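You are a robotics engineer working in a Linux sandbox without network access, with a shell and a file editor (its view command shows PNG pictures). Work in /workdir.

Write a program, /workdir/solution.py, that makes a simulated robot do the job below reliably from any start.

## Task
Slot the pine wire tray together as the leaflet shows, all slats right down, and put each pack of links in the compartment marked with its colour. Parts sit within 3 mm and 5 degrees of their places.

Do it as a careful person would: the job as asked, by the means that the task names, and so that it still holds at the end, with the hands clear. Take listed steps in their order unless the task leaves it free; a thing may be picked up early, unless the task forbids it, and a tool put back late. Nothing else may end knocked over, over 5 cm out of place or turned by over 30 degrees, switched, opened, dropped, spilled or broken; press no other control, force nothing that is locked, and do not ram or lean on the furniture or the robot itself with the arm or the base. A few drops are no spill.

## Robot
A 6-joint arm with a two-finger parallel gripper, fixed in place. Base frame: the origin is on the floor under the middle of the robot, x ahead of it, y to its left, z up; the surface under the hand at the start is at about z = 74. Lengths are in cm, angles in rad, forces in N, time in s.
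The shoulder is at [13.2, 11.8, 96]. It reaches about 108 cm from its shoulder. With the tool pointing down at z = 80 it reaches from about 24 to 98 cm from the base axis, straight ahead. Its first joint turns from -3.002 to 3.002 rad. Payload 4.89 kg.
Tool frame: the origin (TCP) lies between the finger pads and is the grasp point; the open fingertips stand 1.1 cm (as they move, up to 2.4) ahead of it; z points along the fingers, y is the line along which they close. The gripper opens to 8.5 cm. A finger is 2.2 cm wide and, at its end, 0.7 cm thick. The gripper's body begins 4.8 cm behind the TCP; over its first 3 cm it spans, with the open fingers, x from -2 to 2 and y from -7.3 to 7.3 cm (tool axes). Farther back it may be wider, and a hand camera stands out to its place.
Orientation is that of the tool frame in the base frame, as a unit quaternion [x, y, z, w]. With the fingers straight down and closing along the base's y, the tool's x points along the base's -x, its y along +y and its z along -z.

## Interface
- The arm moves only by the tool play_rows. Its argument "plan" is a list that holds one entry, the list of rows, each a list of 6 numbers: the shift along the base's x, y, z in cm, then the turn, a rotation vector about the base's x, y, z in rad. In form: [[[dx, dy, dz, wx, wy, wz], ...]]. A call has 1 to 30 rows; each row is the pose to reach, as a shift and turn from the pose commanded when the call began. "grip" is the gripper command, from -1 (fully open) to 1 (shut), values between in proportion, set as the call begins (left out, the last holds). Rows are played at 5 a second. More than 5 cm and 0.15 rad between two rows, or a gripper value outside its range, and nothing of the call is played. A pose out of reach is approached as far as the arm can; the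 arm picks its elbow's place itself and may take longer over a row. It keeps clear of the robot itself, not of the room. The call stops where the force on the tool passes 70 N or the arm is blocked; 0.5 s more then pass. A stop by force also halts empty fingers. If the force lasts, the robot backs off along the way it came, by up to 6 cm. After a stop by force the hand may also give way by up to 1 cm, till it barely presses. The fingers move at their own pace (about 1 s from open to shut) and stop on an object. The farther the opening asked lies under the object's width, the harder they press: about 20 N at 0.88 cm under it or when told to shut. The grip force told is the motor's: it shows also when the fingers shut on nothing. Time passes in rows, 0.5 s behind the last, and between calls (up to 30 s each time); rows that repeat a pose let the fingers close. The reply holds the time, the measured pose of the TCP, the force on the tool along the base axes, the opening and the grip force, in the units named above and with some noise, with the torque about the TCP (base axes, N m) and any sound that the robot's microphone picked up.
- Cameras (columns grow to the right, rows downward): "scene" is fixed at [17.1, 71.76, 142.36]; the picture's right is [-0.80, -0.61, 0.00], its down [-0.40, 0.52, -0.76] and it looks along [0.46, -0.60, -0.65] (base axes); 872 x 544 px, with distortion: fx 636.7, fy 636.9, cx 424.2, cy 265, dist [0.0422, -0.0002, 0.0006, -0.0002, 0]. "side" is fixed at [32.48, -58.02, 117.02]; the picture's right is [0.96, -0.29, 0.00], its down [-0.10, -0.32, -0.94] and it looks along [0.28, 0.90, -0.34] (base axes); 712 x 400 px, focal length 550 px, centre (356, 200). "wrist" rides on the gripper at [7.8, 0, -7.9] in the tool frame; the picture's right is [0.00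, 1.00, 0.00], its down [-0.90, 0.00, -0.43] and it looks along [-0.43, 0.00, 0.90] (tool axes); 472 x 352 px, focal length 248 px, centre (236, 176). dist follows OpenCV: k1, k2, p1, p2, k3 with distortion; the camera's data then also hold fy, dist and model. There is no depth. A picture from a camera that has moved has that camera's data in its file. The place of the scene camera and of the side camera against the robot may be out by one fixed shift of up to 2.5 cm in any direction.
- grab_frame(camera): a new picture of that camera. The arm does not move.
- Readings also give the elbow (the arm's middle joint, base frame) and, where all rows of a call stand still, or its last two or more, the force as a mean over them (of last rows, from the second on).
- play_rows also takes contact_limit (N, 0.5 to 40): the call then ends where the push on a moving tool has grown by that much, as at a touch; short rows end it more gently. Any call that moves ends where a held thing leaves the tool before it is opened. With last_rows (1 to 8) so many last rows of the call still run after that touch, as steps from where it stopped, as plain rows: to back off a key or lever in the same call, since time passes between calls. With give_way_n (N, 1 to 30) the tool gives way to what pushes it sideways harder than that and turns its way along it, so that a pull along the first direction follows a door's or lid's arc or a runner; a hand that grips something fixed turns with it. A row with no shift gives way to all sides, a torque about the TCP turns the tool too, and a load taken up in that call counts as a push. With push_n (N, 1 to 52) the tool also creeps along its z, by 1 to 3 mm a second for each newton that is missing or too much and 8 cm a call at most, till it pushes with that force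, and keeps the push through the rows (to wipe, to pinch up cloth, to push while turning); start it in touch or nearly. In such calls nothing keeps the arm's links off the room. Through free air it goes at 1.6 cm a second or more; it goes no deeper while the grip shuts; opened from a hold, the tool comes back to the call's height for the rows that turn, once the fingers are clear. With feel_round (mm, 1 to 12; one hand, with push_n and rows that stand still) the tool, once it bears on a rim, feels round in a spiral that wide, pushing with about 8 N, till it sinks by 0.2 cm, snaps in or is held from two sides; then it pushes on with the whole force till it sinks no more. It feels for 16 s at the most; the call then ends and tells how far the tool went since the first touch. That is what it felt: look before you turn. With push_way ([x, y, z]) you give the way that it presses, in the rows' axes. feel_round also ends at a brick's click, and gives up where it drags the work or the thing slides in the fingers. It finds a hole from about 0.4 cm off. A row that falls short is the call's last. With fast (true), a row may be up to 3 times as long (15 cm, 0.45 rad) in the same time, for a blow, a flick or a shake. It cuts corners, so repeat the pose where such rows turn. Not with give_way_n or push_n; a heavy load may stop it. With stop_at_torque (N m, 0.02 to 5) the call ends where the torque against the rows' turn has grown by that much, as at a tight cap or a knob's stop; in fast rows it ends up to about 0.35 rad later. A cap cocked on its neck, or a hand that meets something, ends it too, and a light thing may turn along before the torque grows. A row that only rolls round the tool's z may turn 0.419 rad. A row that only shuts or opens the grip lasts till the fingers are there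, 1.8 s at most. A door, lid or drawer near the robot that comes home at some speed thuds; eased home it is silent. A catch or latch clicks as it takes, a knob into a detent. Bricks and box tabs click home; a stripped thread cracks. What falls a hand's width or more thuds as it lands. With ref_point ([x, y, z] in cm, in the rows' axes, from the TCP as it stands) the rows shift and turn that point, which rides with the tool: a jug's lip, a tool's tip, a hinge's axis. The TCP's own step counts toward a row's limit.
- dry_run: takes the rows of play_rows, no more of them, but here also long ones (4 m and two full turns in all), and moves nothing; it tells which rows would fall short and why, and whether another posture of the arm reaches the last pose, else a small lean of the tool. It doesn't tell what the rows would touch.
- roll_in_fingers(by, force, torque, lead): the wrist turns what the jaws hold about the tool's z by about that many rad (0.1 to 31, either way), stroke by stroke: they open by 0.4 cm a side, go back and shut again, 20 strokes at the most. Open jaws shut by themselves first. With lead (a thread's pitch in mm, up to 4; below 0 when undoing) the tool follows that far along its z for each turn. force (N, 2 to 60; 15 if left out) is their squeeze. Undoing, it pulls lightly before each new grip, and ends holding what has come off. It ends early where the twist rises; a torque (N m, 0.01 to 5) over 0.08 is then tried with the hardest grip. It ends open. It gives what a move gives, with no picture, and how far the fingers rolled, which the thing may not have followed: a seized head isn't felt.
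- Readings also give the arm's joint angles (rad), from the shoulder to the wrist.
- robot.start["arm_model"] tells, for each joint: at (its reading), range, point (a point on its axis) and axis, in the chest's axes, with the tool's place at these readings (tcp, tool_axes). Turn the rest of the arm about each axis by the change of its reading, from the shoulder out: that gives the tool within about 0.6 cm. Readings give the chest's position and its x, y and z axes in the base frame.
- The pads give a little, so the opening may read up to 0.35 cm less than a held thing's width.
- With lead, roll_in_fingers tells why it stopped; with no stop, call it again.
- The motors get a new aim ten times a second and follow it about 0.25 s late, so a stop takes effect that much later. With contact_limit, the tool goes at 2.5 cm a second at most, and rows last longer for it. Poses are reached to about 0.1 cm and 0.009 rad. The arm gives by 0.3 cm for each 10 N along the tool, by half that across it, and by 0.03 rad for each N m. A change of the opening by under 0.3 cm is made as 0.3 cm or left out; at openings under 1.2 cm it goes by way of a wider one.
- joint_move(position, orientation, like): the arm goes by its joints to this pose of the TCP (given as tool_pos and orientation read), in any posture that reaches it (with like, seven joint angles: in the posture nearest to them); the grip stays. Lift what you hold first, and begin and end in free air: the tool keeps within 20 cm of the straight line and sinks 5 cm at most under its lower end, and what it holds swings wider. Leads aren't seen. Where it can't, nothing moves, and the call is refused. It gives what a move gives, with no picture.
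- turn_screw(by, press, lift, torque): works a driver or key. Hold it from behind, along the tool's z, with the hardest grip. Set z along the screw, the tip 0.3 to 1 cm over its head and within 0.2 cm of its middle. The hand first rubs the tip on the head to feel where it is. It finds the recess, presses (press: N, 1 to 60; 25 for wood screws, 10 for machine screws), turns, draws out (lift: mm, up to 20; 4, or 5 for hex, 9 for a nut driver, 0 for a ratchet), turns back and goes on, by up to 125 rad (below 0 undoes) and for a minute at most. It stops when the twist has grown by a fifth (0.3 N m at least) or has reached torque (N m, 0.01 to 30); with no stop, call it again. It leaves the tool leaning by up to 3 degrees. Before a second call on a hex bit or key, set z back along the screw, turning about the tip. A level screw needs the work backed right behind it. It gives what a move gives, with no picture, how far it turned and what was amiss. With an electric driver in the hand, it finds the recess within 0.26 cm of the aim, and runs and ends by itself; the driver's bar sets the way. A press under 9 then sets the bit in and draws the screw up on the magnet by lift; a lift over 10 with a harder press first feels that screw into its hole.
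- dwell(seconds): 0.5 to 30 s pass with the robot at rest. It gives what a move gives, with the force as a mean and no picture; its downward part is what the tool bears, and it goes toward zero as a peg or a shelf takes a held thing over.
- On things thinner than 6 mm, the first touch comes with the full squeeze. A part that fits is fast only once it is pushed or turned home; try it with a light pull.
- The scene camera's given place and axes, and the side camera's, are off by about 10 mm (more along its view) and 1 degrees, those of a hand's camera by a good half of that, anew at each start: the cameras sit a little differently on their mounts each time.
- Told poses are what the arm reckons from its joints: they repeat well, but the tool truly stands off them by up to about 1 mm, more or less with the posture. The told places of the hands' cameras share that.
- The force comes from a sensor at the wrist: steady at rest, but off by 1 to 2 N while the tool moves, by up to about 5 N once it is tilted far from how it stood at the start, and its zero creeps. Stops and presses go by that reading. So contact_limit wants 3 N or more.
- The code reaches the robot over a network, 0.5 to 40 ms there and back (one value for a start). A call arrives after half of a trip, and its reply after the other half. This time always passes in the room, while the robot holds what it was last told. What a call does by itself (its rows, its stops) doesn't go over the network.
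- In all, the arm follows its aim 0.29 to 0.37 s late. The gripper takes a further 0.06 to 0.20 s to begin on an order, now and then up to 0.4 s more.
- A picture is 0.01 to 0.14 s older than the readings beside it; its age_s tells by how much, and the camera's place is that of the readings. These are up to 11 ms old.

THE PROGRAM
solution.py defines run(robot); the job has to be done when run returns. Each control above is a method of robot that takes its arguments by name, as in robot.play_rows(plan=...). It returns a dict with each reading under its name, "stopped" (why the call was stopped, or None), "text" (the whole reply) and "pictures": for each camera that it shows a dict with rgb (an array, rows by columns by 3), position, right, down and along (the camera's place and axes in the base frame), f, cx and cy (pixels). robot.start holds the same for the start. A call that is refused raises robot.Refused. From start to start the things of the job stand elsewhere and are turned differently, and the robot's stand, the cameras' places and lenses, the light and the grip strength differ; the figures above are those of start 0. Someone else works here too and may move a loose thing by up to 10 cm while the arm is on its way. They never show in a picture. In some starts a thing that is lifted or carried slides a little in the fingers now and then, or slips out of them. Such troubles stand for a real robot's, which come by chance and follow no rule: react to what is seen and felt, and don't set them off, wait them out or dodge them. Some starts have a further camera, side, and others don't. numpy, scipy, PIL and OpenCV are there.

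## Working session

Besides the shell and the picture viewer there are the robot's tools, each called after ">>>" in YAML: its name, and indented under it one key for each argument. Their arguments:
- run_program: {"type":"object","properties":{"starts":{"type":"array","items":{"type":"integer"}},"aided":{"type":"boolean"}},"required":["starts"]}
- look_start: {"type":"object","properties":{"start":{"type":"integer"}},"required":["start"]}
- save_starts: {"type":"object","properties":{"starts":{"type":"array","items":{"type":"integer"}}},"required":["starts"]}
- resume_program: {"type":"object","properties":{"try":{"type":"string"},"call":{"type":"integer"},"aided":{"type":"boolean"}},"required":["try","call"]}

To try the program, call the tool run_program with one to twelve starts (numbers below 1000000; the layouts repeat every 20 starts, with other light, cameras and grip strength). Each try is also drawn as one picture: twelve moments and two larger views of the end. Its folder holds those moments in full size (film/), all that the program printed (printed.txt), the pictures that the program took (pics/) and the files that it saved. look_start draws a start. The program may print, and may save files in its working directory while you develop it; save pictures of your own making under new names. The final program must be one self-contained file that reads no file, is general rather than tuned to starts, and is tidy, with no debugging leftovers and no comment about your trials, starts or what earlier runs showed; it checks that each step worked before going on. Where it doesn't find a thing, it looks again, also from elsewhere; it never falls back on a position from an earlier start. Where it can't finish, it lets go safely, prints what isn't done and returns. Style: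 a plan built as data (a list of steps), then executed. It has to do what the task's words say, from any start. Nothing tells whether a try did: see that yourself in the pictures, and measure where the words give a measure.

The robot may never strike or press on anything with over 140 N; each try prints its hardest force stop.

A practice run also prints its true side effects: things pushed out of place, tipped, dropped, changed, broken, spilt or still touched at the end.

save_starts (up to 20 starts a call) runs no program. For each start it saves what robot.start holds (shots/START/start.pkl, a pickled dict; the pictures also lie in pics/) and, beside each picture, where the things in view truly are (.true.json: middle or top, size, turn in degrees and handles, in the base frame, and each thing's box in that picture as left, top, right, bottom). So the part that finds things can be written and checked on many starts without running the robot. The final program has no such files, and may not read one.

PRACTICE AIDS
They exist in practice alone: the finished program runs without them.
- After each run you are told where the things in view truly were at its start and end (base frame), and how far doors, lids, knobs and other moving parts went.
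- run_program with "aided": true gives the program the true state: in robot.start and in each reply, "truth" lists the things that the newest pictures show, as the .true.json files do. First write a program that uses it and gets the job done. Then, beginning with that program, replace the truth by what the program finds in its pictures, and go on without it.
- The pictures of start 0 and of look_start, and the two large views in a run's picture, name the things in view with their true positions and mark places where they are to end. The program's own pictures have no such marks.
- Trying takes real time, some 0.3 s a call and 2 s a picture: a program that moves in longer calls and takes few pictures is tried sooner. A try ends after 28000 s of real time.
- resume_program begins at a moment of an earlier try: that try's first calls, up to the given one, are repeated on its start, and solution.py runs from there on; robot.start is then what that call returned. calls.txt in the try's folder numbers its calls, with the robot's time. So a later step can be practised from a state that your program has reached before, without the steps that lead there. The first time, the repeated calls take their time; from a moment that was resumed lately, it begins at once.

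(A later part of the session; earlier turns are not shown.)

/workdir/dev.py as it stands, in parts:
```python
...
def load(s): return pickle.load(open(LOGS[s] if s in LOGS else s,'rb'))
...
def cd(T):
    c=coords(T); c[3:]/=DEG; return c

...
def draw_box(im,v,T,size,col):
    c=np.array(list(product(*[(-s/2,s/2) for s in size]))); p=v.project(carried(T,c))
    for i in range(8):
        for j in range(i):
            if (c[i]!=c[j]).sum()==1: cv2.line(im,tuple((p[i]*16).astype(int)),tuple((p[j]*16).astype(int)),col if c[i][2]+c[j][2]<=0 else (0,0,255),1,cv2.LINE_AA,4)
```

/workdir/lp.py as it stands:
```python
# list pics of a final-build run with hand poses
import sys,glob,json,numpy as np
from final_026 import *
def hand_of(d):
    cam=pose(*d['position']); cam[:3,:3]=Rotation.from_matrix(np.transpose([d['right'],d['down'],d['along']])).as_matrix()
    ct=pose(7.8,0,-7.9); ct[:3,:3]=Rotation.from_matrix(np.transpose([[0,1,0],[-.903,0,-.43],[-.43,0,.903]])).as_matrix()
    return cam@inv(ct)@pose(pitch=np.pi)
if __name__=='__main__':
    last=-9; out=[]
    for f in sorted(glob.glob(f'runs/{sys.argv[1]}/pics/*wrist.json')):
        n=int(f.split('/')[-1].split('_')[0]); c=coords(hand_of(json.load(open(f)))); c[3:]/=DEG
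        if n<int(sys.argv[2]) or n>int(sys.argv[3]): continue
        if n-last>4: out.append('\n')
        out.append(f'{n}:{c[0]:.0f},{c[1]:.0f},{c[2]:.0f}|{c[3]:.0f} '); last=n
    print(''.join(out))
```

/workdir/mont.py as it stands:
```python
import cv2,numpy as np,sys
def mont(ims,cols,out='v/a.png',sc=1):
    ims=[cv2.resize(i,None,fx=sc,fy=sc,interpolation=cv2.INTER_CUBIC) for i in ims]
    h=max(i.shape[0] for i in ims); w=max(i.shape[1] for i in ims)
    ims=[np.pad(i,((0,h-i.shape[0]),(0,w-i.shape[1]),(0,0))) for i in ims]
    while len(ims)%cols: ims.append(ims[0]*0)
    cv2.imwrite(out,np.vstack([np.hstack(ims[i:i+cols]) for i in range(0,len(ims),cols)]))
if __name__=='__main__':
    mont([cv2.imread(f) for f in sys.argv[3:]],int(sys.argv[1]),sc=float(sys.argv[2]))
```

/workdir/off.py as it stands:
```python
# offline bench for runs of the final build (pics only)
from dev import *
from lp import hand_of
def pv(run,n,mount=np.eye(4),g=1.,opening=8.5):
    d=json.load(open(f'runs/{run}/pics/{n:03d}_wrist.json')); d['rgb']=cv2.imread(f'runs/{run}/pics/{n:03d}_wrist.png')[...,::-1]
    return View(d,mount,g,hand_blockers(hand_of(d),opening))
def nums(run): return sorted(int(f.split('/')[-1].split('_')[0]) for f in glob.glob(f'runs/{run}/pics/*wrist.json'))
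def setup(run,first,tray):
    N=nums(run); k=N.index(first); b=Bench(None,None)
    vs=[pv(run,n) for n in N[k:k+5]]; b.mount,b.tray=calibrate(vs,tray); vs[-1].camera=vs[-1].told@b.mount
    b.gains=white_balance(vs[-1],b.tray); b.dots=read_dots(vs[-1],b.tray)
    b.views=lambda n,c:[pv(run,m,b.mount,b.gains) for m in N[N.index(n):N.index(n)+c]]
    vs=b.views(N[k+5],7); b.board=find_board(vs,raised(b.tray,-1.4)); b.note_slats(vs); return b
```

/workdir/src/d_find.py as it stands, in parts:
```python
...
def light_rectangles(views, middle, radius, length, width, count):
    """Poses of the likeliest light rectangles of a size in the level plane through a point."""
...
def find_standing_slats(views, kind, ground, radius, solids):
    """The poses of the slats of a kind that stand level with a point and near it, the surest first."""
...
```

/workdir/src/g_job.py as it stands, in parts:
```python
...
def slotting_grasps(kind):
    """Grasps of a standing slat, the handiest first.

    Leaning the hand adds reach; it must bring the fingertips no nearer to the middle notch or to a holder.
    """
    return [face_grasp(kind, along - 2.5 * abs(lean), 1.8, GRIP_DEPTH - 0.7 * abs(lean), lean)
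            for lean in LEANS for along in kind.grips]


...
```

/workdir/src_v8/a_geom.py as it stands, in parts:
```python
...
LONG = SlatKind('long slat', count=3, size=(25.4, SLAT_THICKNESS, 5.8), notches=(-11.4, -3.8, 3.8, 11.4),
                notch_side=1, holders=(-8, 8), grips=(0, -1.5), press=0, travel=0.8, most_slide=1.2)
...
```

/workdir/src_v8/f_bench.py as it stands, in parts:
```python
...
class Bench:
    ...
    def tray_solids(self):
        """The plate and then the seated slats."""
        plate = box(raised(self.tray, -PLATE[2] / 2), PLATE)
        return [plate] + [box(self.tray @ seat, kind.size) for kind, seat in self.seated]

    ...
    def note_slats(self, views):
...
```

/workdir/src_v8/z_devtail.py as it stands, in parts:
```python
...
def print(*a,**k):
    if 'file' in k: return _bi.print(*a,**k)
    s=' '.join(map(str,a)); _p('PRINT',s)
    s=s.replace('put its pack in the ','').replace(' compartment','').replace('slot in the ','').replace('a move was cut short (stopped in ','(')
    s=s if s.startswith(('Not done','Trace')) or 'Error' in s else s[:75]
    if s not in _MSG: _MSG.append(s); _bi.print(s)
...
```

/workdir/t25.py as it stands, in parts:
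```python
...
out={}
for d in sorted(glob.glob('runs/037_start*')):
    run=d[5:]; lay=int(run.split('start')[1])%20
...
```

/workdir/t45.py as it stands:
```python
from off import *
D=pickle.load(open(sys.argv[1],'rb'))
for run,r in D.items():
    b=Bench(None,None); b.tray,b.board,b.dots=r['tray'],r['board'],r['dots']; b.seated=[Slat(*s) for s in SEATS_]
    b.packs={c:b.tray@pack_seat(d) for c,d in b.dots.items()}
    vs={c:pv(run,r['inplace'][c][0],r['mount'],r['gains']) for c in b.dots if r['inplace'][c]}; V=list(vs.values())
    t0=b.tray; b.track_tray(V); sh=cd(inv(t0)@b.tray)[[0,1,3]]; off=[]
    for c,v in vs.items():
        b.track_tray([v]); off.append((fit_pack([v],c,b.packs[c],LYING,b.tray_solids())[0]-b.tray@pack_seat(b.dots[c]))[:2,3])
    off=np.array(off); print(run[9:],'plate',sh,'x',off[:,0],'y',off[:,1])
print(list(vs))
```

>>> run_program:
  starts: [2000,2022,2045,2069,2091,2113,2134,2158,2168,2196,2219,2226]

```text
start 2000: the program ran to its end; ended at 868 s after 467 calls; force stops 0; side effects: none; picture: runs/047_start2000/film.png
truly, at the start (base frame, cm): long notched slat middle [64.5, 41.0, 77.9], turned 0.0 degrees; long notched slat middle [64.5, 45.5, 77.9], turned 0.0 degrees; long notched slat middle [64.5, 50.0, 77.9], turned 0.0 degrees; short notched slat middle [64.5, 3.0, 77.5], turned -90.0 degrees; short notched slat middle [64.5, -1.0, 77.5], turned -90.0 degrees; short notched slat middle [64.5, -5.0, 77.5], turned -90.0 degrees; short notched slat middle [64.5, -9.0, 77.5], turned -90.0 degrees; red link pack middle [52.5, 18.5, 76.1], turned 0.0 degrees; blue link pack middle [46.6, 30.6, 75.1], turned 89.0 degrees; black link pack middle [45.1, 23.2, 75.1], turned 71.0 degrees; green link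 pack middle [52.5, 8.5, 76.1], turned 0.0 degrees; white link pack middle [52.5, 28.5, 76.1], turned 0.0 degrees; yellow link pack middle [52.5, 13.5, 76.1], turned 0.0 degrees; tray kit board middle [64.5, 21.0, 75.3], turned -90.0 degrees; grooved pine floor middle [68.0, 21.0, 75.7], turned -90.0 degrees
truly, at the end (base frame, cm): long notched slat middle [75.7, 21.0, 78.5], turned 90.0 degrees; long notched slat middle [68.0, 21.0, 78.5], turned -90.0 degrees; long notched slat middle [60.5, 21.0, 78.5], turned 90.0 degrees; short notched slat middle [68.1, 32.4, 78.9], turned -90.0 degrees; short notched slat middle [68.1, 9.6, 78.9], turned -90.0 degrees; short notched slat middle [68.1, 24.8, 78.9], turned -90.0 degrees; short notched slat middle [68.1, 17.2, 78.9], turned -90.0 degrees; red link pack middle [72.0, 28.6, 77.5], turned 90.0 degrees; blue link pack middle [71.8, 21.0, 77.5], turned 90.0 degrees; black link pack middle [71.9, 13.4, 77.5], turned 90.0 degrees; green link pack middle [64.3, 28.7, 77.5], turned -90.0 degrees; white link pack middle [64.4, 21.1, 77.5], turned -90.0 degrees; yellow link pack middle [64.2, 13.5, 77.5], turned -90.0 degrees; tray kit board middle [64.5, 21.0, 75.3], turned -90.0 degrees; grooved pine floor middle [68.0, 21.0, 75.7], turned -90.0 degrees
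put its pack in the far right compartment: the black pack has moved
The tray is slotted together and stocked.

start 2022: the program ran to its end; ended at 868 s after 460 calls; force stops 0; side effects: none; picture: runs/047_start2022/film.png
truly, at the start (base frame, cm): long notched slat middle [74.5, 51.0, 77.9], turned 0.0 degrees; long notched slat middle [74.5, 55.5, 77.9], turned 0.0 degrees; long notched slat middle [74.5, 60.0, 77.9], turned 0.0 degrees; short notched slat middle [74.5, 13.0, 77.5], turned -90.0 degrees; short notched slat middle [74.5, 9.0, 77.5], turned -90.0 degrees; short notched slat middle [74.5, 5.0, 77.5], turned -90.0 degrees; short notched slat middle [74.5, 1.0, 77.5], turned -90.0 degrees; red link pack middle [62.5, 28.5, 76.1], turned 0.0 degrees; blue link pack middle [63.2, 45.6, 76.1], turned 129.0 degrees; black link pack middle [55.6, 35.4, 75.1], turned -91.0 degrees; green link pack middle [62.5, 18.5, 76.1], turned 0.0 degrees; white link pack middle [62.5, 38.5, 76.1], turned 0.0 degrees; yellow link pack middle [62.5, 23.5, 76.1], turned 0.0 degrees
truly, at the end (base frame, cm): long notched slat middle [85.6, 31.0, 78.5], turned -90.0 degrees; long notched slat middle [78.0, 31.0, 78.5], turned -90.0 degrees; long notched slat middle [70.4, 31.0, 78.5], turned 90.0 degrees; short notched slat middle [78.0, 42.4, 78.9], turned -90.0 degrees; short notched slat middle [78.0, 19.6, 78.9], turned -90.0 degrees; short notched slat middle [78.0, 34.8, 78.9], turned -90.0 degrees; short notched slat middle [78.0, 27.2, 78.9], turned -90.0 degrees; red link pack middle [81.9, 38.7, 77.5], turned -90.0 degrees; blue link pack middle [81.9, 31.0, 77.5], turned 90.0 degrees; black link pack middle [81.9, 23.5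, 77.5], turned -90.0 degrees; green link pack middle [74.3, 38.6, 77.5], turned -89.0 degrees; white link pack middle [74.2, 31.1, 77.5], turned -90.0 degrees; yellow link pack middle [74.3, 23.4, 77.5], turned -90.0 degrees; tray kit board middle [74.5, 31.0, 75.3], turned -90.0 degrees; grooved pine floor middle [78.0, 31.0, 75.7], turned -90.0 degrees
slot in the right inner short slat: a move was cut short (stopped in row 4: the held thing left the tool; the commanded pose is now the measured one)
The tray is slotted together and stocked.

start 2045: the program ran to its end; ended at 880 s after 505 calls; force stops 0; side effects: none; picture: runs/047_start2045/film.png
truly, at the start (base frame, cm): long notched slat middle [79.5, 31.0, 77.9], turned 0.0 degrees; long notched slat middle [79.5, 35.5, 77.9], turned 0.0 degrees; long notched slat middle [79.5, 40.0, 77.9], turned 0.0 degrees; short notched slat middle [79.5, -7.0, 77.5], turned -90.0 degrees; short notched slat middle [79.5, -11.0, 77.5], turned -90.0 degrees; short notched slat middle [79.5, -15.0, 77.5], turned -90.0 degrees; short notched slat middle [79.5, -19.0, 77.5], turned -90.0 degrees; red link pack middle [67.5, 8.5, 76.1], turned 0.0 degrees; blue link pack middle [66.6, 26.8, 76.1], turned -173.0 degrees; black link pack middle [60.5, 11.2, 75.1], turned 112.0 degrees; green link pack middle [65.5, -1.5, 76.1], turned -154.0 degrees; white link pack middle [68.8, 16.3, 76.1], turned 58.0 degrees; yellow link pack middle [67.5, 3.5, 76.1], turned 0.0 degrees
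truly, at the end (base frame, cm): long notched slat middle [90.7, 11.0, 78.5], turned 90.0 degrees; long notched slat middle [83.1, 11.0, 78.5], turned 90.0 degrees; long notched slat middle [75.5, 11.0, 78.5], turned -90.0 degrees; short notched slat middle [83.1, 22.4, 78.9], turned -90.0 degrees; short notched slat middle [83.1, -0.4, 78.9], turned -90.0 degrees; short notched slat middle [83.1, 14.8, 78.9], turned -90.0 degrees; short notched slat middle [83.1, 7.2, 78.9], turned -90.0 degrees; red link pack middle [87.0, 18.6, 77.5], turned 90.0 degrees; blue link pack middle [86.9, 11.0, 77.5], turned -90.0 degrees; black link pack middle [87.0, 3.5, 77.5], turned 90.0 degrees; green link pack middle [79.4, 18.6, 77.5], turned -90.0 degrees; white link pack middle [79.4, 11.0, 77.5], turned 90.0 degrees; yellow link pack middle [79.3, 3.4, 77.5], turned -90.0 degrees; tray kit board middle [79.5, 11.0, 75.3], turned -90.0 degrees; grooved pine floor middle [83.1, 11.0, 75.7], turned -90.0 degrees
put its pack in the near middle compartment: the white pack has moved
The tray is slotted together and stocked.

start 2069: the program ran to its end; ended at 1413 s after 684 calls; force stops 0; side effects: none; picture: runs/047_start2069/film.png
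truly, at the start (base frame, cm): long notched slat middle [69.5, 36.0, 77.9], turned 0.0 degrees; long notched slat middle [69.5, 40.5, 77.9], turned 0.0 degrees; long notched slat middle [69.5, 45.0, 77.9], turned 0.0 degrees; short notched slat middle [69.5, -2.0, 77.5], turned -90.0 degrees; short notched slat middle [69.5, -6.0, 77.5], turned -90.0 degrees; short notched slat middle [69.5, -10.0, 77.5], turned -90.0 degrees; short notched slat middle [69.5, -14.0, 77.5], turned -90.0 degrees; red link pack middle [57.5, 13.5, 76.1], turned 0.0 degrees; blue link pack middle [50.8, 28.8, 75.1], turned -75.0 degrees; black link pack middle [57.5, 18.5, 76.1], turned 0.0 degrees; green link pack middle [57.5, 3.5, 76.1], turned 0.0 degrees; white link pack middle [57.5, 23.5, 76.1], turned 0.0 degrees; yellow link pack middle [57.5, 8.5, 76.1], turned 0.0 degrees; tray kit board middle [69.5, 16.0, 75.3], turned -90.0 degrees; grooved pine floor middle [73.0, 16.0, 75.7], turned -90.0 degrees
truly, at the end (base frame, cm): long notched slat middle [65.4, 16.0, 78.5], turned 90.0 degrees; long notched slat middle [80.6, 16.1, 78.5], turned -90.0 degrees; long notched slat middle [73.0, 16.0, 78.5], turned -90.0 degrees; short notched slat middle [73.0, 27.4, 78.9], turned -90.0 degrees; short notched slat middle [73.1, 4.6, 78.9], turned -90.0 degrees; short notched slat middle [73.0, 19.9, 78.9], turned -90.0 degrees; short notched slat middle [73.0, 12.3, 78.9], turned -90.0 degrees; red link pack middle [76.9, 23.7, 77.5], turned -90.0 degrees; blue link pack middle [76.9, 16.1, 77.5], turned 90.0 degrees; black link pack middle [76.9, 8.5, 77.5], turned -90.0 degrees; green link pack middle [69.3, 23.6, 77.5], turned -89.0 degrees; white link pack middle [69.2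, 16.1, 77.5], turned -90.0 degrees; yellow link pack middle [69.3, 8.4, 77.5], turned -90.0 degrees; tray kit board middle [69.5, 16.0, 75.3], turned -90.0 degrees; grooved pine floor middle [73.0, 16.0, 75.7], turned -90.0 degrees
slot in the far long slat: a move was cut short (stopped in row 6: the held thing left the tool; the commanded pose is now the measured one)
slot in the far long slat: the long slat has slid in the fingers
slot in the near long slat: the long slat is not right down
put its pack in the far middle compartment: a move was cut short (stopped in row 9: the held thing left the tool; the commanded pose is now the measured one)
The tray is slotted together and stocked.

start 2091: the program ran to its end; ended at 824 s after 434 calls; force stops 0; side effects: none; picture: runs/047_start2091/film.png
truly, at the start (base frame, cm): long notched slat middle [69.5, 36.0, 77.9], turned 0.0 degrees; long notched slat middle [69.5, 40.5, 77.9], turned 0.0 degrees; long notched slat middle [69.5, 45.0, 77.9], turned 0.0 degrees; short notched slat middle [69.5, -2.0, 77.5], turned -90.0 degrees; short notched slat middle [69.5, -6.0, 77.5], turned -90.0 degrees; short notched slat middle [69.5, -10.0, 77.5], turned -90.0 degrees; short notched slat middle [69.5, -14.0, 77.5], turned -90.0 degrees; red link pack middle [51.5, 15.4, 75.1], turned -95.0 degrees; blue link pack middle [59.3, 28.5, 76.1], turned -4.0 degrees; black link pack middle [57.5, 18.5, 76.1], turned 0.0 degrees; green link pack middle [57.5, 3.5, 76.1], turned 0.0 degrees; white link pack middle [57.5, 23.5, 76.1], turned 0.0 degrees; yellow link pack middle [57.5, 8.5, 76.1], turned 0.0 degrees
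truly, at the end (base frame, cm): long notched slat middle [80.6, 16.1, 78.5], turned -90.0 degrees; long notched slat middle [73.0, 16.0, 78.5], turned 90.0 degrees; long notched slat middle [65.5, 16.0, 78.5], turned 90.0 degrees; short notched slat middle [73.0, 27.4, 78.9], turned -90.0 degrees; short notched slat middle [73.0, 4.6, 78.9], turned -90.0 degrees; short notched slat middle [73.0, 19.8, 78.9], turned -90.0 degrees; short notched slat middle [73.0, 12.3, 78.9], turned -90.0 degrees; red link pack middle [76.9, 23.6, 77.5], turned 91.0 degrees; blue link pack middle [77.0, 16.0, 77.5], turned -89.0 degrees; black link pack middle [76.9, 8.4, 77.5], turned -89.0 degrees; green link pack middle [69.3, 23.7, 77.5], turned -90.0 degrees; white link pack middle [69.2, 16.0, 77.5], turned -89.0 degrees; yellow link pack middle [69.3, 8.4, 77.5], turned -89.0 degrees; tray kit board middle [69.5, 16.0, 75.3], turned -90.0 degrees; grooved pine floor middle [73.0, 16.0, 75.7], turned -90.0 degrees
The tray is slotted together and stocked.

start 2113: the program ran to its end; ended at 887 s after 501 calls; force stops 0; side effects: none; picture: runs/047_start2113/film.png
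truly, at the start (base frame, cm): long notched slat middle [74.5, 36.0, 77.9], turned 0.0 degrees; long notched slat middle [74.5, 40.5, 77.9], turned 0.0 degrees; long notched slat middle [74.5, 45.0, 77.9], turned 0.0 degrees; short notched slat middle [74.5, -2.0, 77.5], turned -90.0 degrees; short notched slat middle [74.5, -6.0, 77.5], turned -90.0 degrees; short notched slat middle [74.5, -10.0, 77.5], turned -90.0 degrees; short notched slat middle [74.5, -14.0, 77.5], turned -90.0 degrees; red link pack middle [62.5, 13.5, 76.1], turned 0.0 degrees; blue link pack middle [64.7, 30.7, 76.1], turned -89.0 degrees; black link pack middle [62.5, 18.5, 76.1], turned 0.0 degrees; green link pack middle [55.5, 4.0, 75.1], turned -68.0 degrees; white link pack middle [62.5, 23.5, 76.1], turned 0.0 degrees; yellow link pack middle [62.5, 8.5, 76.1], turned 0.0 degrees
truly, at the end (base frame, cm): long notched slat middle [85.7, 16.1, 78.5], turned 90.0 degrees; long notched slat middle [78.1, 16.1, 78.5], turned -90.0 degrees; long notched slat middle [70.5, 16.1, 78.5], turned 90.0 degrees; short notched slat middle [78.1, 27.5, 78.9], turned -90.0 degrees; short notched slat middle [78.1, 4.6, 78.9], turned -90.0 degrees; short notched slat middle [78.1, 19.9, 78.9], turned -90.0 degrees; short notched slat middle [78.1, 12.3, 78.9], turned -90.0 degrees; red link pack middle [81.9, 23.7, 77.5], turned -90.0 degrees; blue link pack middle [81.9, 16.0, 77.5], turned -89.0 degrees; black link pack middle [81.9, 8.5, 77.5], turned -90.0 degrees; green link pack middle [74.3, 23.7, 77.5], turned -90.0 degrees; white link pack middle [74.4, 16.1, 77.5], turned -90.0 degrees; yellow link pack middle [74.3, 8.5, 77.5], turned -90.0 degrees; tray kit board middle [74.5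, 16.0, 75.3], turned -90.0 degrees; grooved pine floor middle [78.0, 16.0, 75.7], turned -90.0 degrees
put its pack in the near left compartment: a move was cut short (stopped in row 5: the held thing left the tool; the commanded pose is now the measured one)
The tray is slotted together and stocked.

start 2134: the program ran to its end; ended at 853 s after 453 calls; force stops 0; side effects: none; picture: runs/047_start2134/film.png
truly, at the start (base frame, cm): long notched slat middle [69.5, 36.0, 77.9], turned 0.0 degrees; long notched slat middle [69.5, 40.5, 77.9], turned 0.0 degrees; long notched slat middle [69.5, 45.0, 77.9], turned 0.0 degrees; short notched slat middle [69.5, -2.0, 77.5], turned -90.0 degrees; short notched slat middle [69.5, -6.0, 77.5], turned -90.0 degrees; short notched slat middle [69.5, -10.0, 77.5], turned -90.0 degrees; short notched slat middle [69.5, -14.0, 77.5], turned -90.0 degrees; red link pack middle [50.7, 14.7, 75.1], turned -105.0 degrees; blue link pack middle [57.5, 28.5, 76.1], turned 0.0 degrees; black link pack middle [58.7, 17.4, 76.1], turned 155.0 degrees; green link pack middle [56.6, 2.3, 76.1], turned -120.0 degrees; white link pack middle [57.5, 23.5, 76.1], turned 0.0 degrees; yellow link pack middle [57.5, 8.5, 76.1], turned 0.0 degrees; white face plate middle [79.0, -54.5, 75.7], turned -90.0 degrees
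truly, at the end (base frame, cm): long notched slat middle [80.7, 16.0, 78.5], turned -90.0 degrees; long notched slat middle [73.1, 16.0, 78.5], turned 90.0 degrees; long notched slat middle [65.5, 16.1, 78.5], turned -90.0 degrees; short notched slat middle [73.1, 27.4, 78.9], turned -90.0 degrees; short notched slat middle [73.1, 4.6, 78.9], turned -90.0 degrees; short notched slat middle [73.1, 19.8, 78.9], turned -90.0 degrees; short notched slat middle [73.1, 12.2, 78.9], turned -90.0 degrees; red link pack middle [76.9, 23.5, 77.5], turned -90.0 degrees; blue link pack middle [76.9, 16.0, 77.5], turned 90.0 degrees; black link pack middle [76.9, 8.3, 77.5], turned 89.0 degrees; green link pack middle [69.2, 23.6, 77.5], turned -90.0 degrees; white link pack middle [69.3, 16.0, 77.5], turned -90.0 degrees; yellow link pack middle [69.4, 8.4, 77.5], turned 90.0 degrees; tray kit board middle [69.5, 16.0, 75.3], turned -90.0 degrees; grooved pine floor middle [73.0, 16.0, 75.7], turned -90.0 degrees
put its pack in the far left compartment: a move was cut short (stopped in row 5: the held thing left the tool; the commanded pose is now the measured one)
The tray is slotted together and stocked.

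start 2158: the program ran to its end; ended at 853 s after 464 calls; force stops 0; side effects: none; picture: runs/047_start2158/film.png
truly, at the start (base frame, cm): long notched slat middle [74.5, 41.0, 77.9], turned 0.0 degrees; long notched slat middle [74.5, 45.5, 77.9], turned 0.0 degrees; long notched slat middle [74.5, 50.0, 77.9], turned 0.0 degrees; short notched slat middle [74.5, 3.0, 77.5], turned -90.0 degrees; short notched slat middle [74.5, -1.0, 77.5], turned -90.0 degrees; short notched slat middle [74.5, -5.0, 77.5], turned -90.0 degrees; short notched slat middle [74.5, -9.0, 77.5], turned -90.0 degrees; red link pack middle [62.5, 18.5, 76.1], turned 0.0 degrees; blue link pack middle [59.3, 34.8, 76.1], turned 140.0 degrees; black link pack middle [62.5, 23.5, 76.1], turned 0.0 degrees; green link pack middle [62.5, 8.5, 76.1], turned 0.0 degrees; white link pack middle [54.5, 27.7, 75.1], turned 85.0 degrees; yellow link pack middle [62.5, 13.5, 76.1], turned 0.0 degrees
truly, at the end (base frame, cm): long notched slat middle [85.7, 21.1, 78.5], turned -90.0 degrees; long notched slat middle [78.1, 21.1, 78.5], turned 90.0 degrees; long notched slat middle [70.5, 21.1, 78.5], turned 90.0 degrees; short notched slat middle [78.1, 32.5, 78.9], turned -90.0 degrees; short notched slat middle [78.1, 9.7, 78.9], turned -90.0 degrees; short notched slat middle [78.1, 24.9, 78.9], turned -90.0 degrees; short notched slat middle [78.1, 17.3, 78.9], turned -90.0 degrees; red link pack middle [82.0, 28.7, 77.5], turned -90.0 degrees; blue link pack middle [82.0, 21.2, 77.5], turned 90.0 degrees; black link pack middle [81.8, 13.6, 77.5], turned -90.0 degrees; green link pack middle [74.4, 28.7, 77.5], turned -90.0 degrees; white link pack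 middle [74.4, 21.0, 77.5], turned 90.0 degrees; yellow link pack middle [74.4, 13.4, 77.5], turned 90.0 degrees; tray kit board middle [74.5, 21.0, 75.3], turned -90.0 degrees; grooved pine floor middle [78.0, 21.0, 75.7], turned -90.0 degrees; wire tray leaflet middle [103.3, 10.8, 87.3], turned -91.0 degrees
slot in the left end short slat: a move was cut short (stopped in row 5: the held thing left the tool; the commanded pose is now the measured one)
put its pack in the near right compartment: a move was cut short (stopped in row 4: the held thing left the tool; the commanded pose is now the measured one)
The tray is slotted together and stocked.

start 2168: the program ran to its end; ended at 822 s after 440 calls; force stops 0; side effects: none; picture: runs/047_start2168/film.png
truly, at the start (base frame, cm): long notched slat middle [84.5, 46.0, 77.9], turned 0.0 degrees; long notched slat middle [84.5, 50.5, 77.9], turned 0.0 degrees; long notched slat middle [84.5, 55.0, 77.9], turned 0.0 degrees; short notched slat middle [84.5, 8.0, 77.5], turned -90.0 degrees; short notched slat middle [84.5, 4.0, 77.5], turned -90.0 degrees; short notched slat middle [84.5, 0.0, 77.5], turned -90.0 degrees; short notched slat middle [84.5, -4.0, 77.5], turned -90.0 degrees; red link pack middle [72.5, 23.5, 76.1], turned 0.0 degrees; blue link pack middle [70.5, 41.1, 76.1], turned 75.0 degrees; black link pack middle [72.5, 28.5, 76.1], turned 0.0 degrees; green link pack middle [72.5, 13.5, 76.1], turned 0.0 degrees; white link pack middle [72.5, 33.5, 76.1], turned 0.0 degrees; yellow link pack middle [65.1, 20.3, 75.1], turned -106.0 degrees
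truly, at the end (base frame, cm): long notched slat middle [95.6, 26.1, 78.5], turned 90.0 degrees; long notched slat middle [88.0, 26.1, 78.5], turned 90.0 degrees; long notched slat middle [80.4, 26.1, 78.5], turned -90.0 degrees; short notched slat middle [88.0, 37.5, 78.9], turned -90.0 degrees; short notched slat middle [88.0, 14.7, 78.9], turned -90.0 degrees; short notched slat middle [88.0, 29.9, 78.9], turned -90.0 degrees; short notched slat middle [88.0, 22.3, 78.9], turned -90.0 degrees; red link pack middle [91.6, 33.7, 77.5], turned 91.0 degrees; blue link pack middle [91.7, 26.1, 77.5], turned 90.0 degrees; black link pack middle [91.9, 18.5, 77.5], turned -90.0 degrees; green link pack middle [84.4, 33.6, 77.5], turned -89.0 degrees; white link pack middle [84.3, 26.1, 77.5], turned -90.0 degrees; yellow link pack middle [84.2, 18.5, 77.5], turned -89.0 degrees; tray kit board middle [84.5, 26.0, 75.3], turned -90.0 degrees; grooved pine floor middle [88.0, 26.0, 75.7], turned -90.0 degrees
put its pack in the far middle compartment: the blue pack has moved
The tray is slotted together and stocked.

start 2196: the program ran to its end; ended at 1081 s after 548 calls; force stops 0; side effects: none; picture: runs/047_start2196/film.png
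truly, at the start (base frame, cm): long notched slat middle [84.5, 41.0, 77.9], turned 0.0 degrees; long notched slat middle [84.5, 45.5, 77.9], turned 0.0 degrees; long notched slat middle [84.5, 50.0, 77.9], turned 0.0 degrees; short notched slat middle [84.5, 3.0, 77.5], turned -90.0 degrees; short notched slat middle [84.5, -1.0, 77.5], turned -90.0 degrees; short notched slat middle [84.5, -5.0, 77.5], turned -90.0 degrees; short notched slat middle [84.5, -9.0, 77.5], turned -90.0 degrees; red link pack middle [72.5, 18.5, 76.1], turned 0.0 degrees; blue link pack middle [68.1, 33.0, 76.1], turned -177.0 degrees; black link pack middle [72.5, 23.5, 76.1], turned 0.0 degrees; green link pack middle [72.5, 8.5, 76.1], turned 0.0 degrees; white link pack middle [72.5, 28.5, 76.1], turned 0.0 degrees; yellow link pack middle [66.8, 13.3, 75.8], turned -25.0 degrees
truly, at the end (base frame, cm): long notched slat middle [95.6, 21.0, 78.5], turned 90.0 degrees; long notched slat middle [80.5, 20.9, 78.5], turned 90.0 degrees; long notched slat middle [88.0, 21.0, 78.5], turned 90.0 degrees; short notched slat middle [88.0, 32.4, 78.9], turned -90.0 degrees; short notched slat middle [88.0, 9.6, 78.9], turned -90.0 degrees; short notched slat middle [88.0, 24.8, 78.9], turned -90.0 degrees; short notched slat middle [88.0, 17.2, 78.9], turned -90.0 degrees; red link pack middle [91.8, 28.5, 77.5], turned 90.0 degrees; blue link pack middle [91.9, 21.0, 77.5], turned 90.0 degrees; black link pack middle [91.9, 13.4, 77.5], turned -89.0 degrees; green link pack middle [84.3, 28.5, 77.5], turned -89.0 degrees; white link pack middle [84.3, 21.0, 77.5], turned -89.0 degrees; yellow link pack middle [84.3, 13.4, 77.5], turned -89.0 degrees; tray kit board middle [84.5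, 21.0, 75.3], turned -90.0 degrees; grooved pine floor middle [88.0, 21.0, 75.7], turned -90.0 degrees
slot in the middle long slat: the long slat has slid in the fingers
The tray is slotted together and stocked.

start 2219: the program ran to its end; ended at 1094 s after 630 calls; force stops 0; side effects: none; picture: runs/047_start2219/film.png
truly, at the start (base frame, cm): long notched slat middle [64.5, 36.0, 77.9], turned 0.0 degrees; long notched slat middle [64.5, 40.5, 77.9], turned 0.0 degrees; long notched slat middle [64.5, 45.0, 77.9], turned 0.0 degrees; short notched slat middle [64.5, -2.0, 77.5], turned -90.0 degrees; short notched slat middle [64.5, -6.0, 77.5], turned -90.0 degrees; short notched slat middle [64.5, -10.0, 77.5], turned -90.0 degrees; short notched slat middle [64.5, -14.0, 77.5], turned -90.0 degrees; red link pack middle [52.5, 13.5, 76.1], turned 0.0 degrees; blue link pack middle [51.2, 28.0, 76.1], turned 107.0 degrees; black link pack middle [46.8, 19.2, 75.8], turned -143.0 degrees; green link pack middle [52.7, 2.5, 76.1], turned -12.0 degrees; white link pack middle [45.0, 26.4, 75.1], turned 80.0 degrees; yellow link pack middle [52.5, 8.5, 76.1], turned 0.0 degrees; grooved pine floor middle [68.0, 16.0, 75.7], turned -90.0 degrees; tray kit board middle [64.5, 16.0, 75.3], turned -90.0 degrees; wire tray leaflet middle [97.9, 3.1, 87.3], turned -81.0 degrees
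truly, at the end (base frame, cm): long notched slat middle [75.7, 16.0, 78.5], turned -90.0 degrees; long notched slat middle [68.2, 16.0, 78.5], turned -90.0 degrees; long notched slat middle [60.5, 16.0, 78.5], turned -90.0 degrees; short notched slat middle [68.1, 27.4, 78.9], turned -90.0 degrees; short notched slat middle [68.2, 4.6, 78.9], turned -90.0 degrees; short notched slat middle [68.2, 19.8, 78.9], turned -90.0 degrees; short notched slat middle [68.2, 12.2, 78.9], turned -90.0 degrees; red link pack middle [72.1, 23.6, 77.5], turned -89.0 degrees; blue link pack middle [72.0, 16.0, 77.5], turned 91.0 degrees; black link pack middle [72.0, 8.4, 77.5], turned -90.0 degrees; green link pack middle [64.4, 23.6, 77.5], turned -89.0 degrees; white link pack middle [64.3, 16.0, 77.5], turned 91.0 degrees; yellow link pack middle [64.4, 8.5, 77.5], turned -89.0 degrees; tray kit board middle [64.5, 16.0, 75.3], turned -90.0 degrees; grooved pine floor middle [68.1, 16.0, 75.7], turned -90.0 degrees
slot in the right inner short slat: a move was cut short (stopped in row 5: the held thing left the tool; the commanded pose is now the measured one)
put its pack in the near left compartment: the green pack has moved
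put its pack in the near right compartment: a move was cut short (stopped in row 5: the held thing left the tool; the commanded pose is now the measured one)
The tray is slotted together and stocked.

start 2226: the program ran to its end; ended at 904 s after 471 calls; force stops 0; side effects: none; picture: runs/047_start2226/film.png
truly, at the start (base frame, cm): long notched slat middle [69.5, 31.0, 77.9], turned 0.0 degrees; long notched slat middle [69.5, 35.5, 77.9], turned 0.0 degrees; long notched slat middle [69.5, 40.0, 77.9], turned 0.0 degrees; short notched slat middle [69.5, -7.0, 77.5], turned -90.0 degrees; short notched slat middle [69.5, -11.0, 77.5], turned -90.0 degrees; short notched slat middle [69.5, -15.0, 77.5], turned -90.0 degrees; short notched slat middle [69.5, -19.0, 77.5], turned -90.0 degrees; red link pack middle [57.5, 8.5, 76.1], turned 0.0 degrees; blue link pack middle [56.3, 27.0, 76.1], turned 13.0 degrees; black link pack middle [50.4, 11.1, 75.1], turned -90.0 degrees; green link pack middle [50.7, -1.0, 75.1], turned -71.0 degrees; white link pack middle [50.7, 18.4, 75.6], turned 3.0 degrees; yellow link pack middle [57.5, 3.5, 76.1], turned 0.0 degrees; tray kit board middle [69.5, 11.0, 75.3], turned -90.0 degrees; grooved pine floor middle [73.0, 11.0, 75.7], turned -90.0 degrees
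truly, at the end (base frame, cm): long notched slat middle [80.9, 10.9, 78.5], turned 90.0 degrees; long notched slat middle [73.4, 10.9, 78.5], turned 90.0 degrees; long notched slat middle [65.7, 10.9, 78.5], turned 90.0 degrees; short notched slat middle [73.4, 22.3, 78.9], turned -90.0 degrees; short notched slat middle [73.3, -0.5, 78.9], turned -90.0 degrees; short notched slat middle [73.4, 14.7, 78.9], turned -90.0 degrees; short notched slat middle [73.3, 7.1, 78.9], turned -90.0 degrees; red link pack middle [77.2, 18.5, 77.5], turned 89.0 degrees; blue link pack middle [77.2, 10.8, 77.5], turned 89.0 degrees; black link pack middle [77.1, 3.3, 77.5], turned -90.0 degrees; green link pack middle [69.7, 18.5, 77.5], turned 90.0 degrees; white link pack middle [69.6, 10.9, 77.5], turned 89.0 degrees; yellow link pack middle [69.6, 3.3, 77.5], turned 90.0 degrees; tray kit board middle [69.5, 11.0, 75.3], turned -90.0 degrees; grooved pine floor middle [73.3, 10.9, 75.7], turned -90.0 degrees
The tray is slotted together and stocked.
```

```bash
cd /workdir; sed -e "s/037_start/047_start/; s/P37.pkl/P47.pkl/" t25.py > t44.py && python t44.py >/dev/null && python t45.py P47.pkl; python lp.py 047_start2069 40 420; python - <<'E'
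import cv2,glob
from mont import mont
mont([cv2.imread(sorted(glob.glob(d+'/pics/*wrist.png'),key=lambda f:int(f.split('/')[-1].split('_')[0]))[-2]) for d in sorted(glob.glob('runs/047_start*'))],4,sc=.75)
E
```

```text
2000 plate [ 0.06 -0.01  0.1 ] x [ 0.12  0.01  0.01 -0.07  0.03  0.15] y [ 0.02  0.04  0.07 -0.01 -0.05  0.11]
2022 plate [ 0.07 -0.02 -0.05] x [ 0.03  0.03  0.09  0.02  0.03 -0.03] y [ 0.02  0.   -0.    0.06  0.08  0.07]
2045 plate [ 0.04  0.02 -0.06] x [0.1  0.04 0.06 0.04 0.13 0.12] y [-0.04 -0.   -0.05 -0.02  0.04 -0.02]
2069 plate [0.05 0.07 0.15] x [ 0.13  0.03  0.16  0.02  0.09 -0.04] y [ 0.    0.02 -0.02  0.03  0.09  0.05]
2091 plate [-0.01 -0.01 -0.17] x [ 0.1   0.05  0.05  0.12  0.13 -0.06] y [-0.01 -0.03  0.07 -0.05 -0.03  0.  ]
2113 plate [ 0.09  0.06 -0.09] x [0.05 0.03 0.11 0.03 0.03 0.11] y [-0.03  0.08 -0.01 -0.06  0.01  0.05]
2134 plate [0.12 0.01 0.04] x [-0.01  0.15 -0.01  0.02  0.03  0.04] y [-0.11 -0.02 -0.01  0.04 -0.05  0.01]
2158 plate [ 0.08  0.05 -0.05] x [ 0.11  0.1   0.15  0.1  -0.04  0.1 ] y [ 0.01 -0.02 -0.05  0.11  0.14 -0.02]
2168 plate [ 0.08  0.1  -0.06] x [-0.21 -0.02  0.13 -0.11  0.04  0.06] y [-0.01 -0.01 -0.11  0.04  0.03 -0.01]
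2196 plate [ 0.02 -0.01 -0.09] x [-0.07  0.07  0.04  0.04  0.03  0.04] y [-0.03  0.05 -0.04  0.01  0.02  0.06]
2219 plate [0.14 0.01 0.04] x [ 0.12  0.05  0.04  0.01 -0.01 -0.03] y [ 0.03  0.1   0.   -0.03 -0.05  0.02]
2226 plate [ 0.33 -0.1  -0.07] x [0.07 0.08 0.08 0.06 0.   0.05] y [ 0.04  0.01 -0.03 -0.02  0.   -0.04]
['red', 'yellow', 'green', 'blue', 'black', 'white']

40:67,40,100|0 43:70,36,89|0 
59:77,20,100|-0 61:70,12,100|-0 63:67,-8,100|-0 66:55,-1,100|-0 68:55,16,100|-0 70:55,33,100|-0 73:67,40,100|-0 76:67,24,97|-49 78:75,16,97|-49 80:78,26,97|-49 82:88,28,97|-49 84:81,36,97|-49 
109:45,53,95|-90 111:45,42,95|-90 113:53,48,95|-90 115:63,42,95|-90 117:62,53,95|-90 
135:77,20,100|0 137:70,12,100|0 139:67,-8,100|0 141:55,-1,100|0 144:55,16,100|0 146:55,33,100|0 148:67,40,100|0 151:70,41,89|0 
163:80,15,90|-90 
180:77,20,100|-0 182:70,12,100|-0 184:67,-8,100|-0 186:55,-1,100|-0 188:55,16,100|-0 190:55,33,100|-0 192:67,40,100|-0 195:72,33,89|-0 
207:80,15,90|-90 211:80,15,82|-90 
224:70,45,89|0 
236:72,15,90|-90 240:72,15,82|-90 
253:57,50,89|-90 
265:64,15,90|-90 269:64,15,82|-90 
291:77,20,100|0 293:70,12,100|0 295:67,-8,100|0 297:55,-1,100|0 300:55,16,100|0 302:55,33,100|0 304:67,40,100|0 307:56,19,99|-89 309:56,8,99|-89 311:65,14,99|-89 313:74,8,99|-89 315:74,19,99|-89 
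333:77,20,100|0 335:70,12,100|0 338:67,-8,100|0 340:55,-1,100|0 342:55,16,100|0 344:55,33,100|0 346:67,40,100|0 348:68,49,89|0 
360:64,15,90|-89 364:64,15,82|-89 
376:70,-2,88|0 
387:70,26,89|0 391:70,26,86|1 
404:70,-6,88|0 
413:70,4,89|0 417:70,4,86|0 
```

View /workdir/v/a.png

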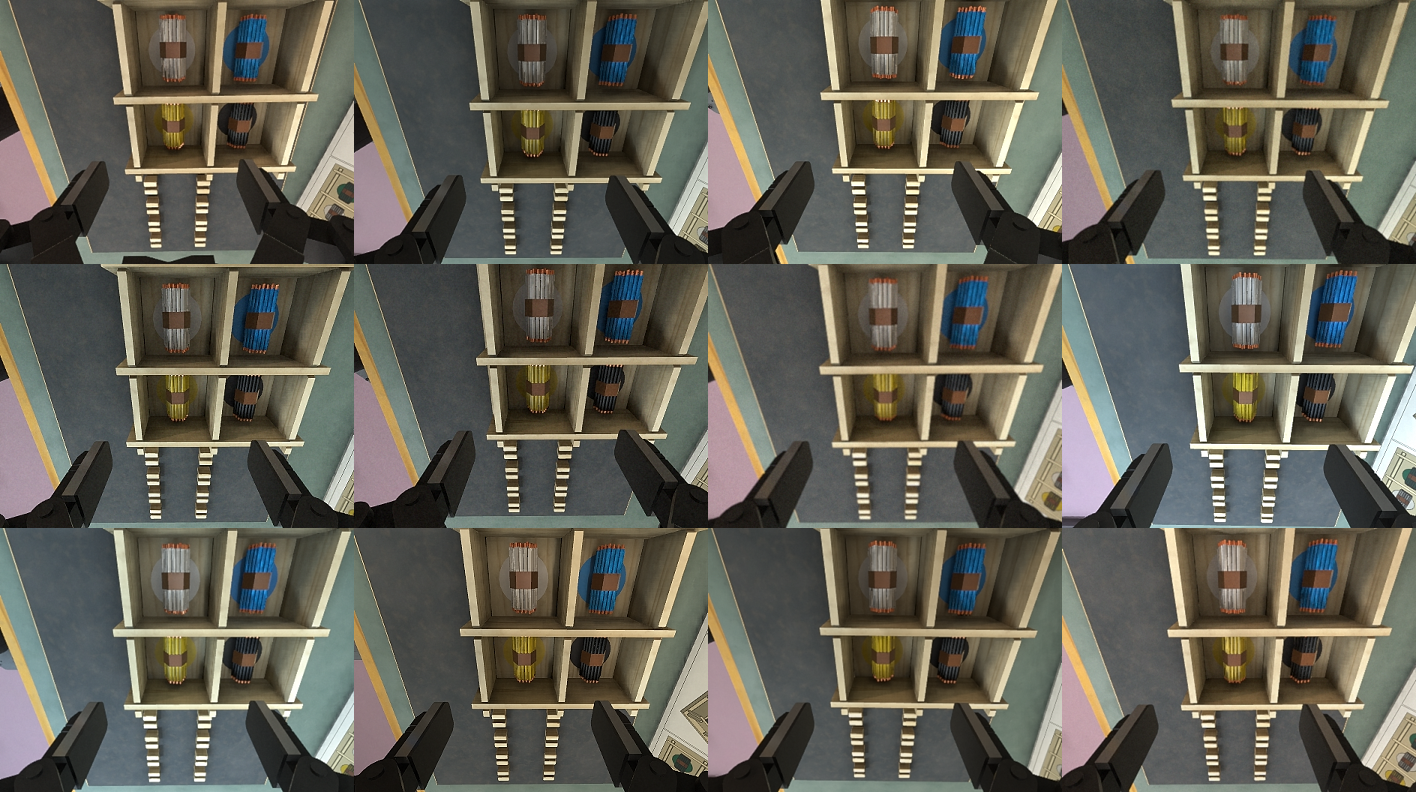

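```bash
cd /workdir && python lp.py 046_start1912 40 420; P=runs/047_start2069/pics; python mont.py 3 0.95 $P/146_wrist.png $P/253_wrist.png $P/265_wrist.png $P/269_wrist.png $P/293_wrist.png $P/364_wrist.png; python - <<'E'
import json
L=[l.split() for l in open('runs/047_start2069/calls.txt')]
g=[i for i,l in enumerate(L) if l[3]=='grab_frame']
import glob
N=sorted(int(f.split('/')[-1].split('_')[0]) for f in glob.glob('runs/047_start2069/pics/*.json')); N=[n for n in N if n]
m=dict(zip(g,N))
for a,b in ((236,253),(265,291),(360,376)):
    i0=[i for i in g if m[i]==a][0]; i1=[i for i in g if m[i]==b][0]
    print(L[i0][0],' '.join(('G%d'%m[i] if i in m else '%.1f'%(float(L[i][1])-float(L[i-1][1]))) for i in range(i0,i1+1)))
E
```

```text
40:77,45,100|-0 43:80,41,89|-0 
57:87,25,100|-0 59:80,17,100|-0 62:77,-3,100|-0 64:65,4,100|-0 66:65,21,100|-0 69:65,38,100|-0 71:77,45,100|-0 74:73,25,96|4 76:84,25,96|4 78:77,34,96|4 80:82,43,96|4 83:71,42,96|4 
99:87,25,100|-0 101:80,17,100|-0 103:77,-3,100|-0 105:65,4,100|-0 107:65,21,100|-0 110:65,38,100|-0 112:77,45,100|-0 115:71,25,96|-2 117:82,25,96|-2 119:77,34,96|-2 121:83,43,96|-2 123:72,43,96|-2 
144:54,58,95|-90 146:54,47,95|-90 148:63,53,95|-90 151:72,47,95|-90 153:72,58,95|-90 
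170:87,25,100|-0 173:80,17,100|-0 175:77,-3,100|-0 177:65,4,100|-0 179:65,21,100|-0 181:65,38,100|-0 183:77,45,100|-0 186:67,63,89|89 
198:90,20,91|90 202:90,20,82|90 
218:87,25,100|-0 220:80,17,100|0 223:77,-3,100|0 225:65,4,100|0 227:65,21,100|0 229:65,38,100|0 231:77,45,100|-0 234:73,15,99|-90 236:73,4,99|-90 238:82,10,99|-90 240:91,4,99|-90 242:91,15,99|-90 
262:87,25,100|-0 264:80,17,100|-0 266:77,-3,100|-0 268:65,4,100|-0 270:65,21,100|-0 272:65,38,100|-0 274:77,45,100|-0 277:82,38,89|-0 
288:90,20,90|-90 
293:90,20,82|-90 
305:80,45,89|-1 
317:82,20,90|-90 321:82,20,82|-90 
334:80,50,89|-0 
346:74,20,90|89 350:74,20,82|89 
362:80,3,88|-0 
373:80,31,89|-0 377:80,31,86|-0 
390:80,-1,88|-0 
399:80,9,89|-0 403:80,9,86|-0 
416:80,-5,88|-0 
204 G236 3.2 3.1 1.1 G240 1.5 2.3 2.5 1.7 1.3 1.6 2.3 2.4 1.1 1.4 3.0 G253
231 G265 3.2 3.0 1.1 G269 1.5 1.9 4.3 1.2 4.3 1.1 4.3 1.2 1.9 1.7 1.2 1.7 2.3 2.1 1.0 2.6 1.1 1.2 1.7 3.7 G291
320 G360 3.2 3.0 1.1 G364 1.5 2.3 2.3 1.6 1.3 1.7 2.3 2.4 1.0 1.4 3.6 G376
```

View /workdir/v/a.png

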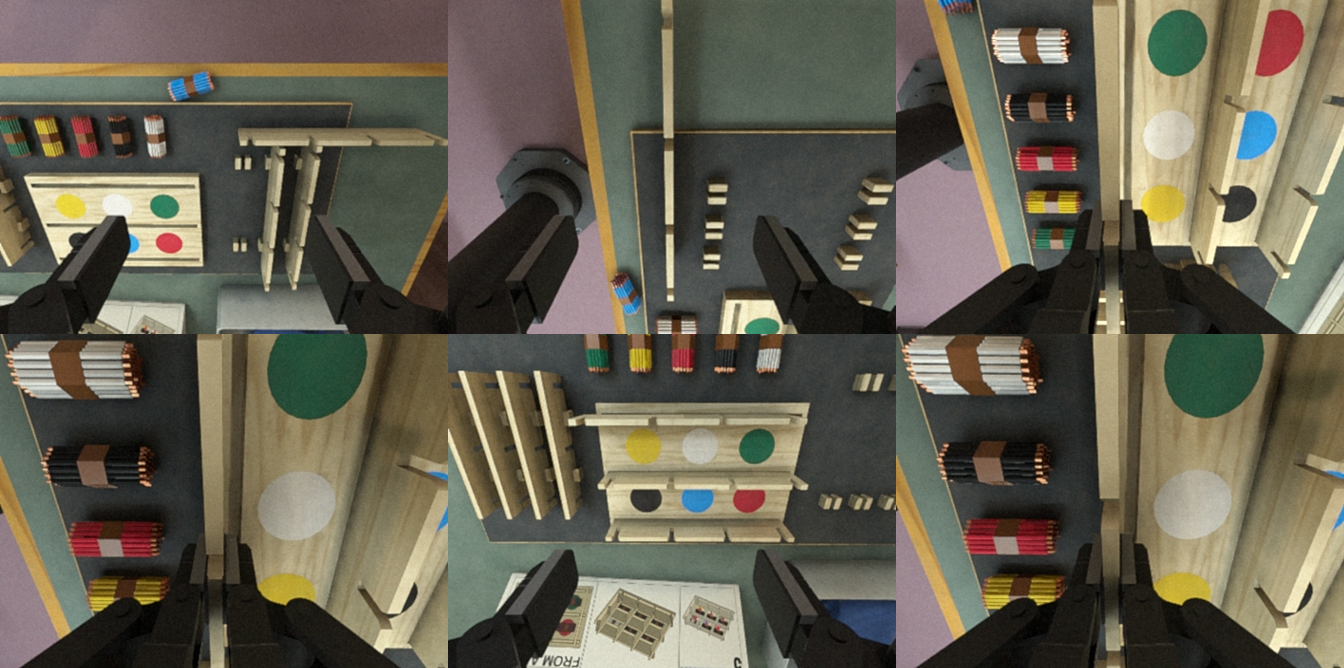

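```bash
cd /workdir && cat > t48.py <<'E'
from off import *
D={**pickle.load(open('P46.pkl','rb')),**pickle.load(open('P47.pkl','rb'))}
ims=[]
for run,first,close,ns in (('047_start2069',180,253,0),('047_start2069',135,253,0),('046_start1912',170,186,0)):
    r=D[run]; N=nums(run); b=setup(run,N[N.index(r['survey'][0])-5],r['tray'])
    vs=b.views(first,7); b.standing=[]; b.strays=[]
    print('rects',[cd(t)[:4] for t in light_rectangles(vs,b.board[:3,3]+(0,0,5.8),42,25.4,.6,4)])
    print('standing',[cd(w)[:4] for w in find_standing_slats(vs,LONG,b.board[:3,3],42,b.tray_solids())])
    b.note_slats(vs); print(run,[cd(w)[:4] for k,w in b.standing if k==LONG],[cd(w) for k,w in b.strays])
    if first!=135:
      for v in (vs[5],vs[6],b.views(close,1)[0]):
        im=np.uint8(v.rgb[...,::-1]).copy()
        for k,w in b.standing:
            if k==LONG: draw_box(im,v,w,k.size,(0,255,0))
        ims.append(im)
mont(ims,3,sc=.95)
E
python t48.py
```

```text
rects [array([71.57, 33.01, 80.8 ,  0.  ]), array([ 56.77,  49.81,  80.8 , -90.  ]), array([ 78.57,  14.21,  80.8 , -90.  ]), array([67.77, 45.01, 80.8 ,  0.  ])]
standing [array([71.61, 33.05, 77.9 , -0.29]), array([ 56.77,  49.74,  77.9 , -89.89])]
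047_start2069 [array([71.61, 33.05, 77.9 , -0.29]), array([ 56.77,  49.74,  77.9 , -89.89]), array([69.88, 45.02, 77.9 ,  0.  ])] []
rects [array([70.37, 40.41, 80.8 ,  0.  ]), array([67.77, 45.01, 80.8 ,  0.  ]), array([ 56.77,  49.81,  80.8 , -90.  ]), array([ 78.57,  18.01,  80.8 , -90.  ])]
standing [array([70.3 , 40.53, 77.9 , -0.03]), array([ 56.77,  49.78,  77.9 , -89.86])]
047_start2069 [array([70.3 , 40.53, 77.9 , -0.03]), array([ 56.77,  49.78,  77.9 , -89.86])] [array([70.11, 44.94, 78.77,  1.04,  2.33, -0.07])]
rects [array([80.35, 45.44, 80.8 ,  0.  ]), array([77.95, 50.04, 80.8 ,  0.  ]), array([ 66.95,  63.04,  80.8 , -90.  ]), array([83.35, -0.76, 80.8 ,  0.  ])]
standing [array([80.32, 45.5 , 77.9 , -0.19]), array([ 67.06,  62.7 ,  77.9 , -90.57])]
046_start1912 [array([80.32, 45.5 , 77.9 , -0.19]), array([ 67.06,  62.7 ,  77.9 , -90.57])] [array([79.88, 49.96, 78.47,  0.22,  2.02, -1.73])]
```

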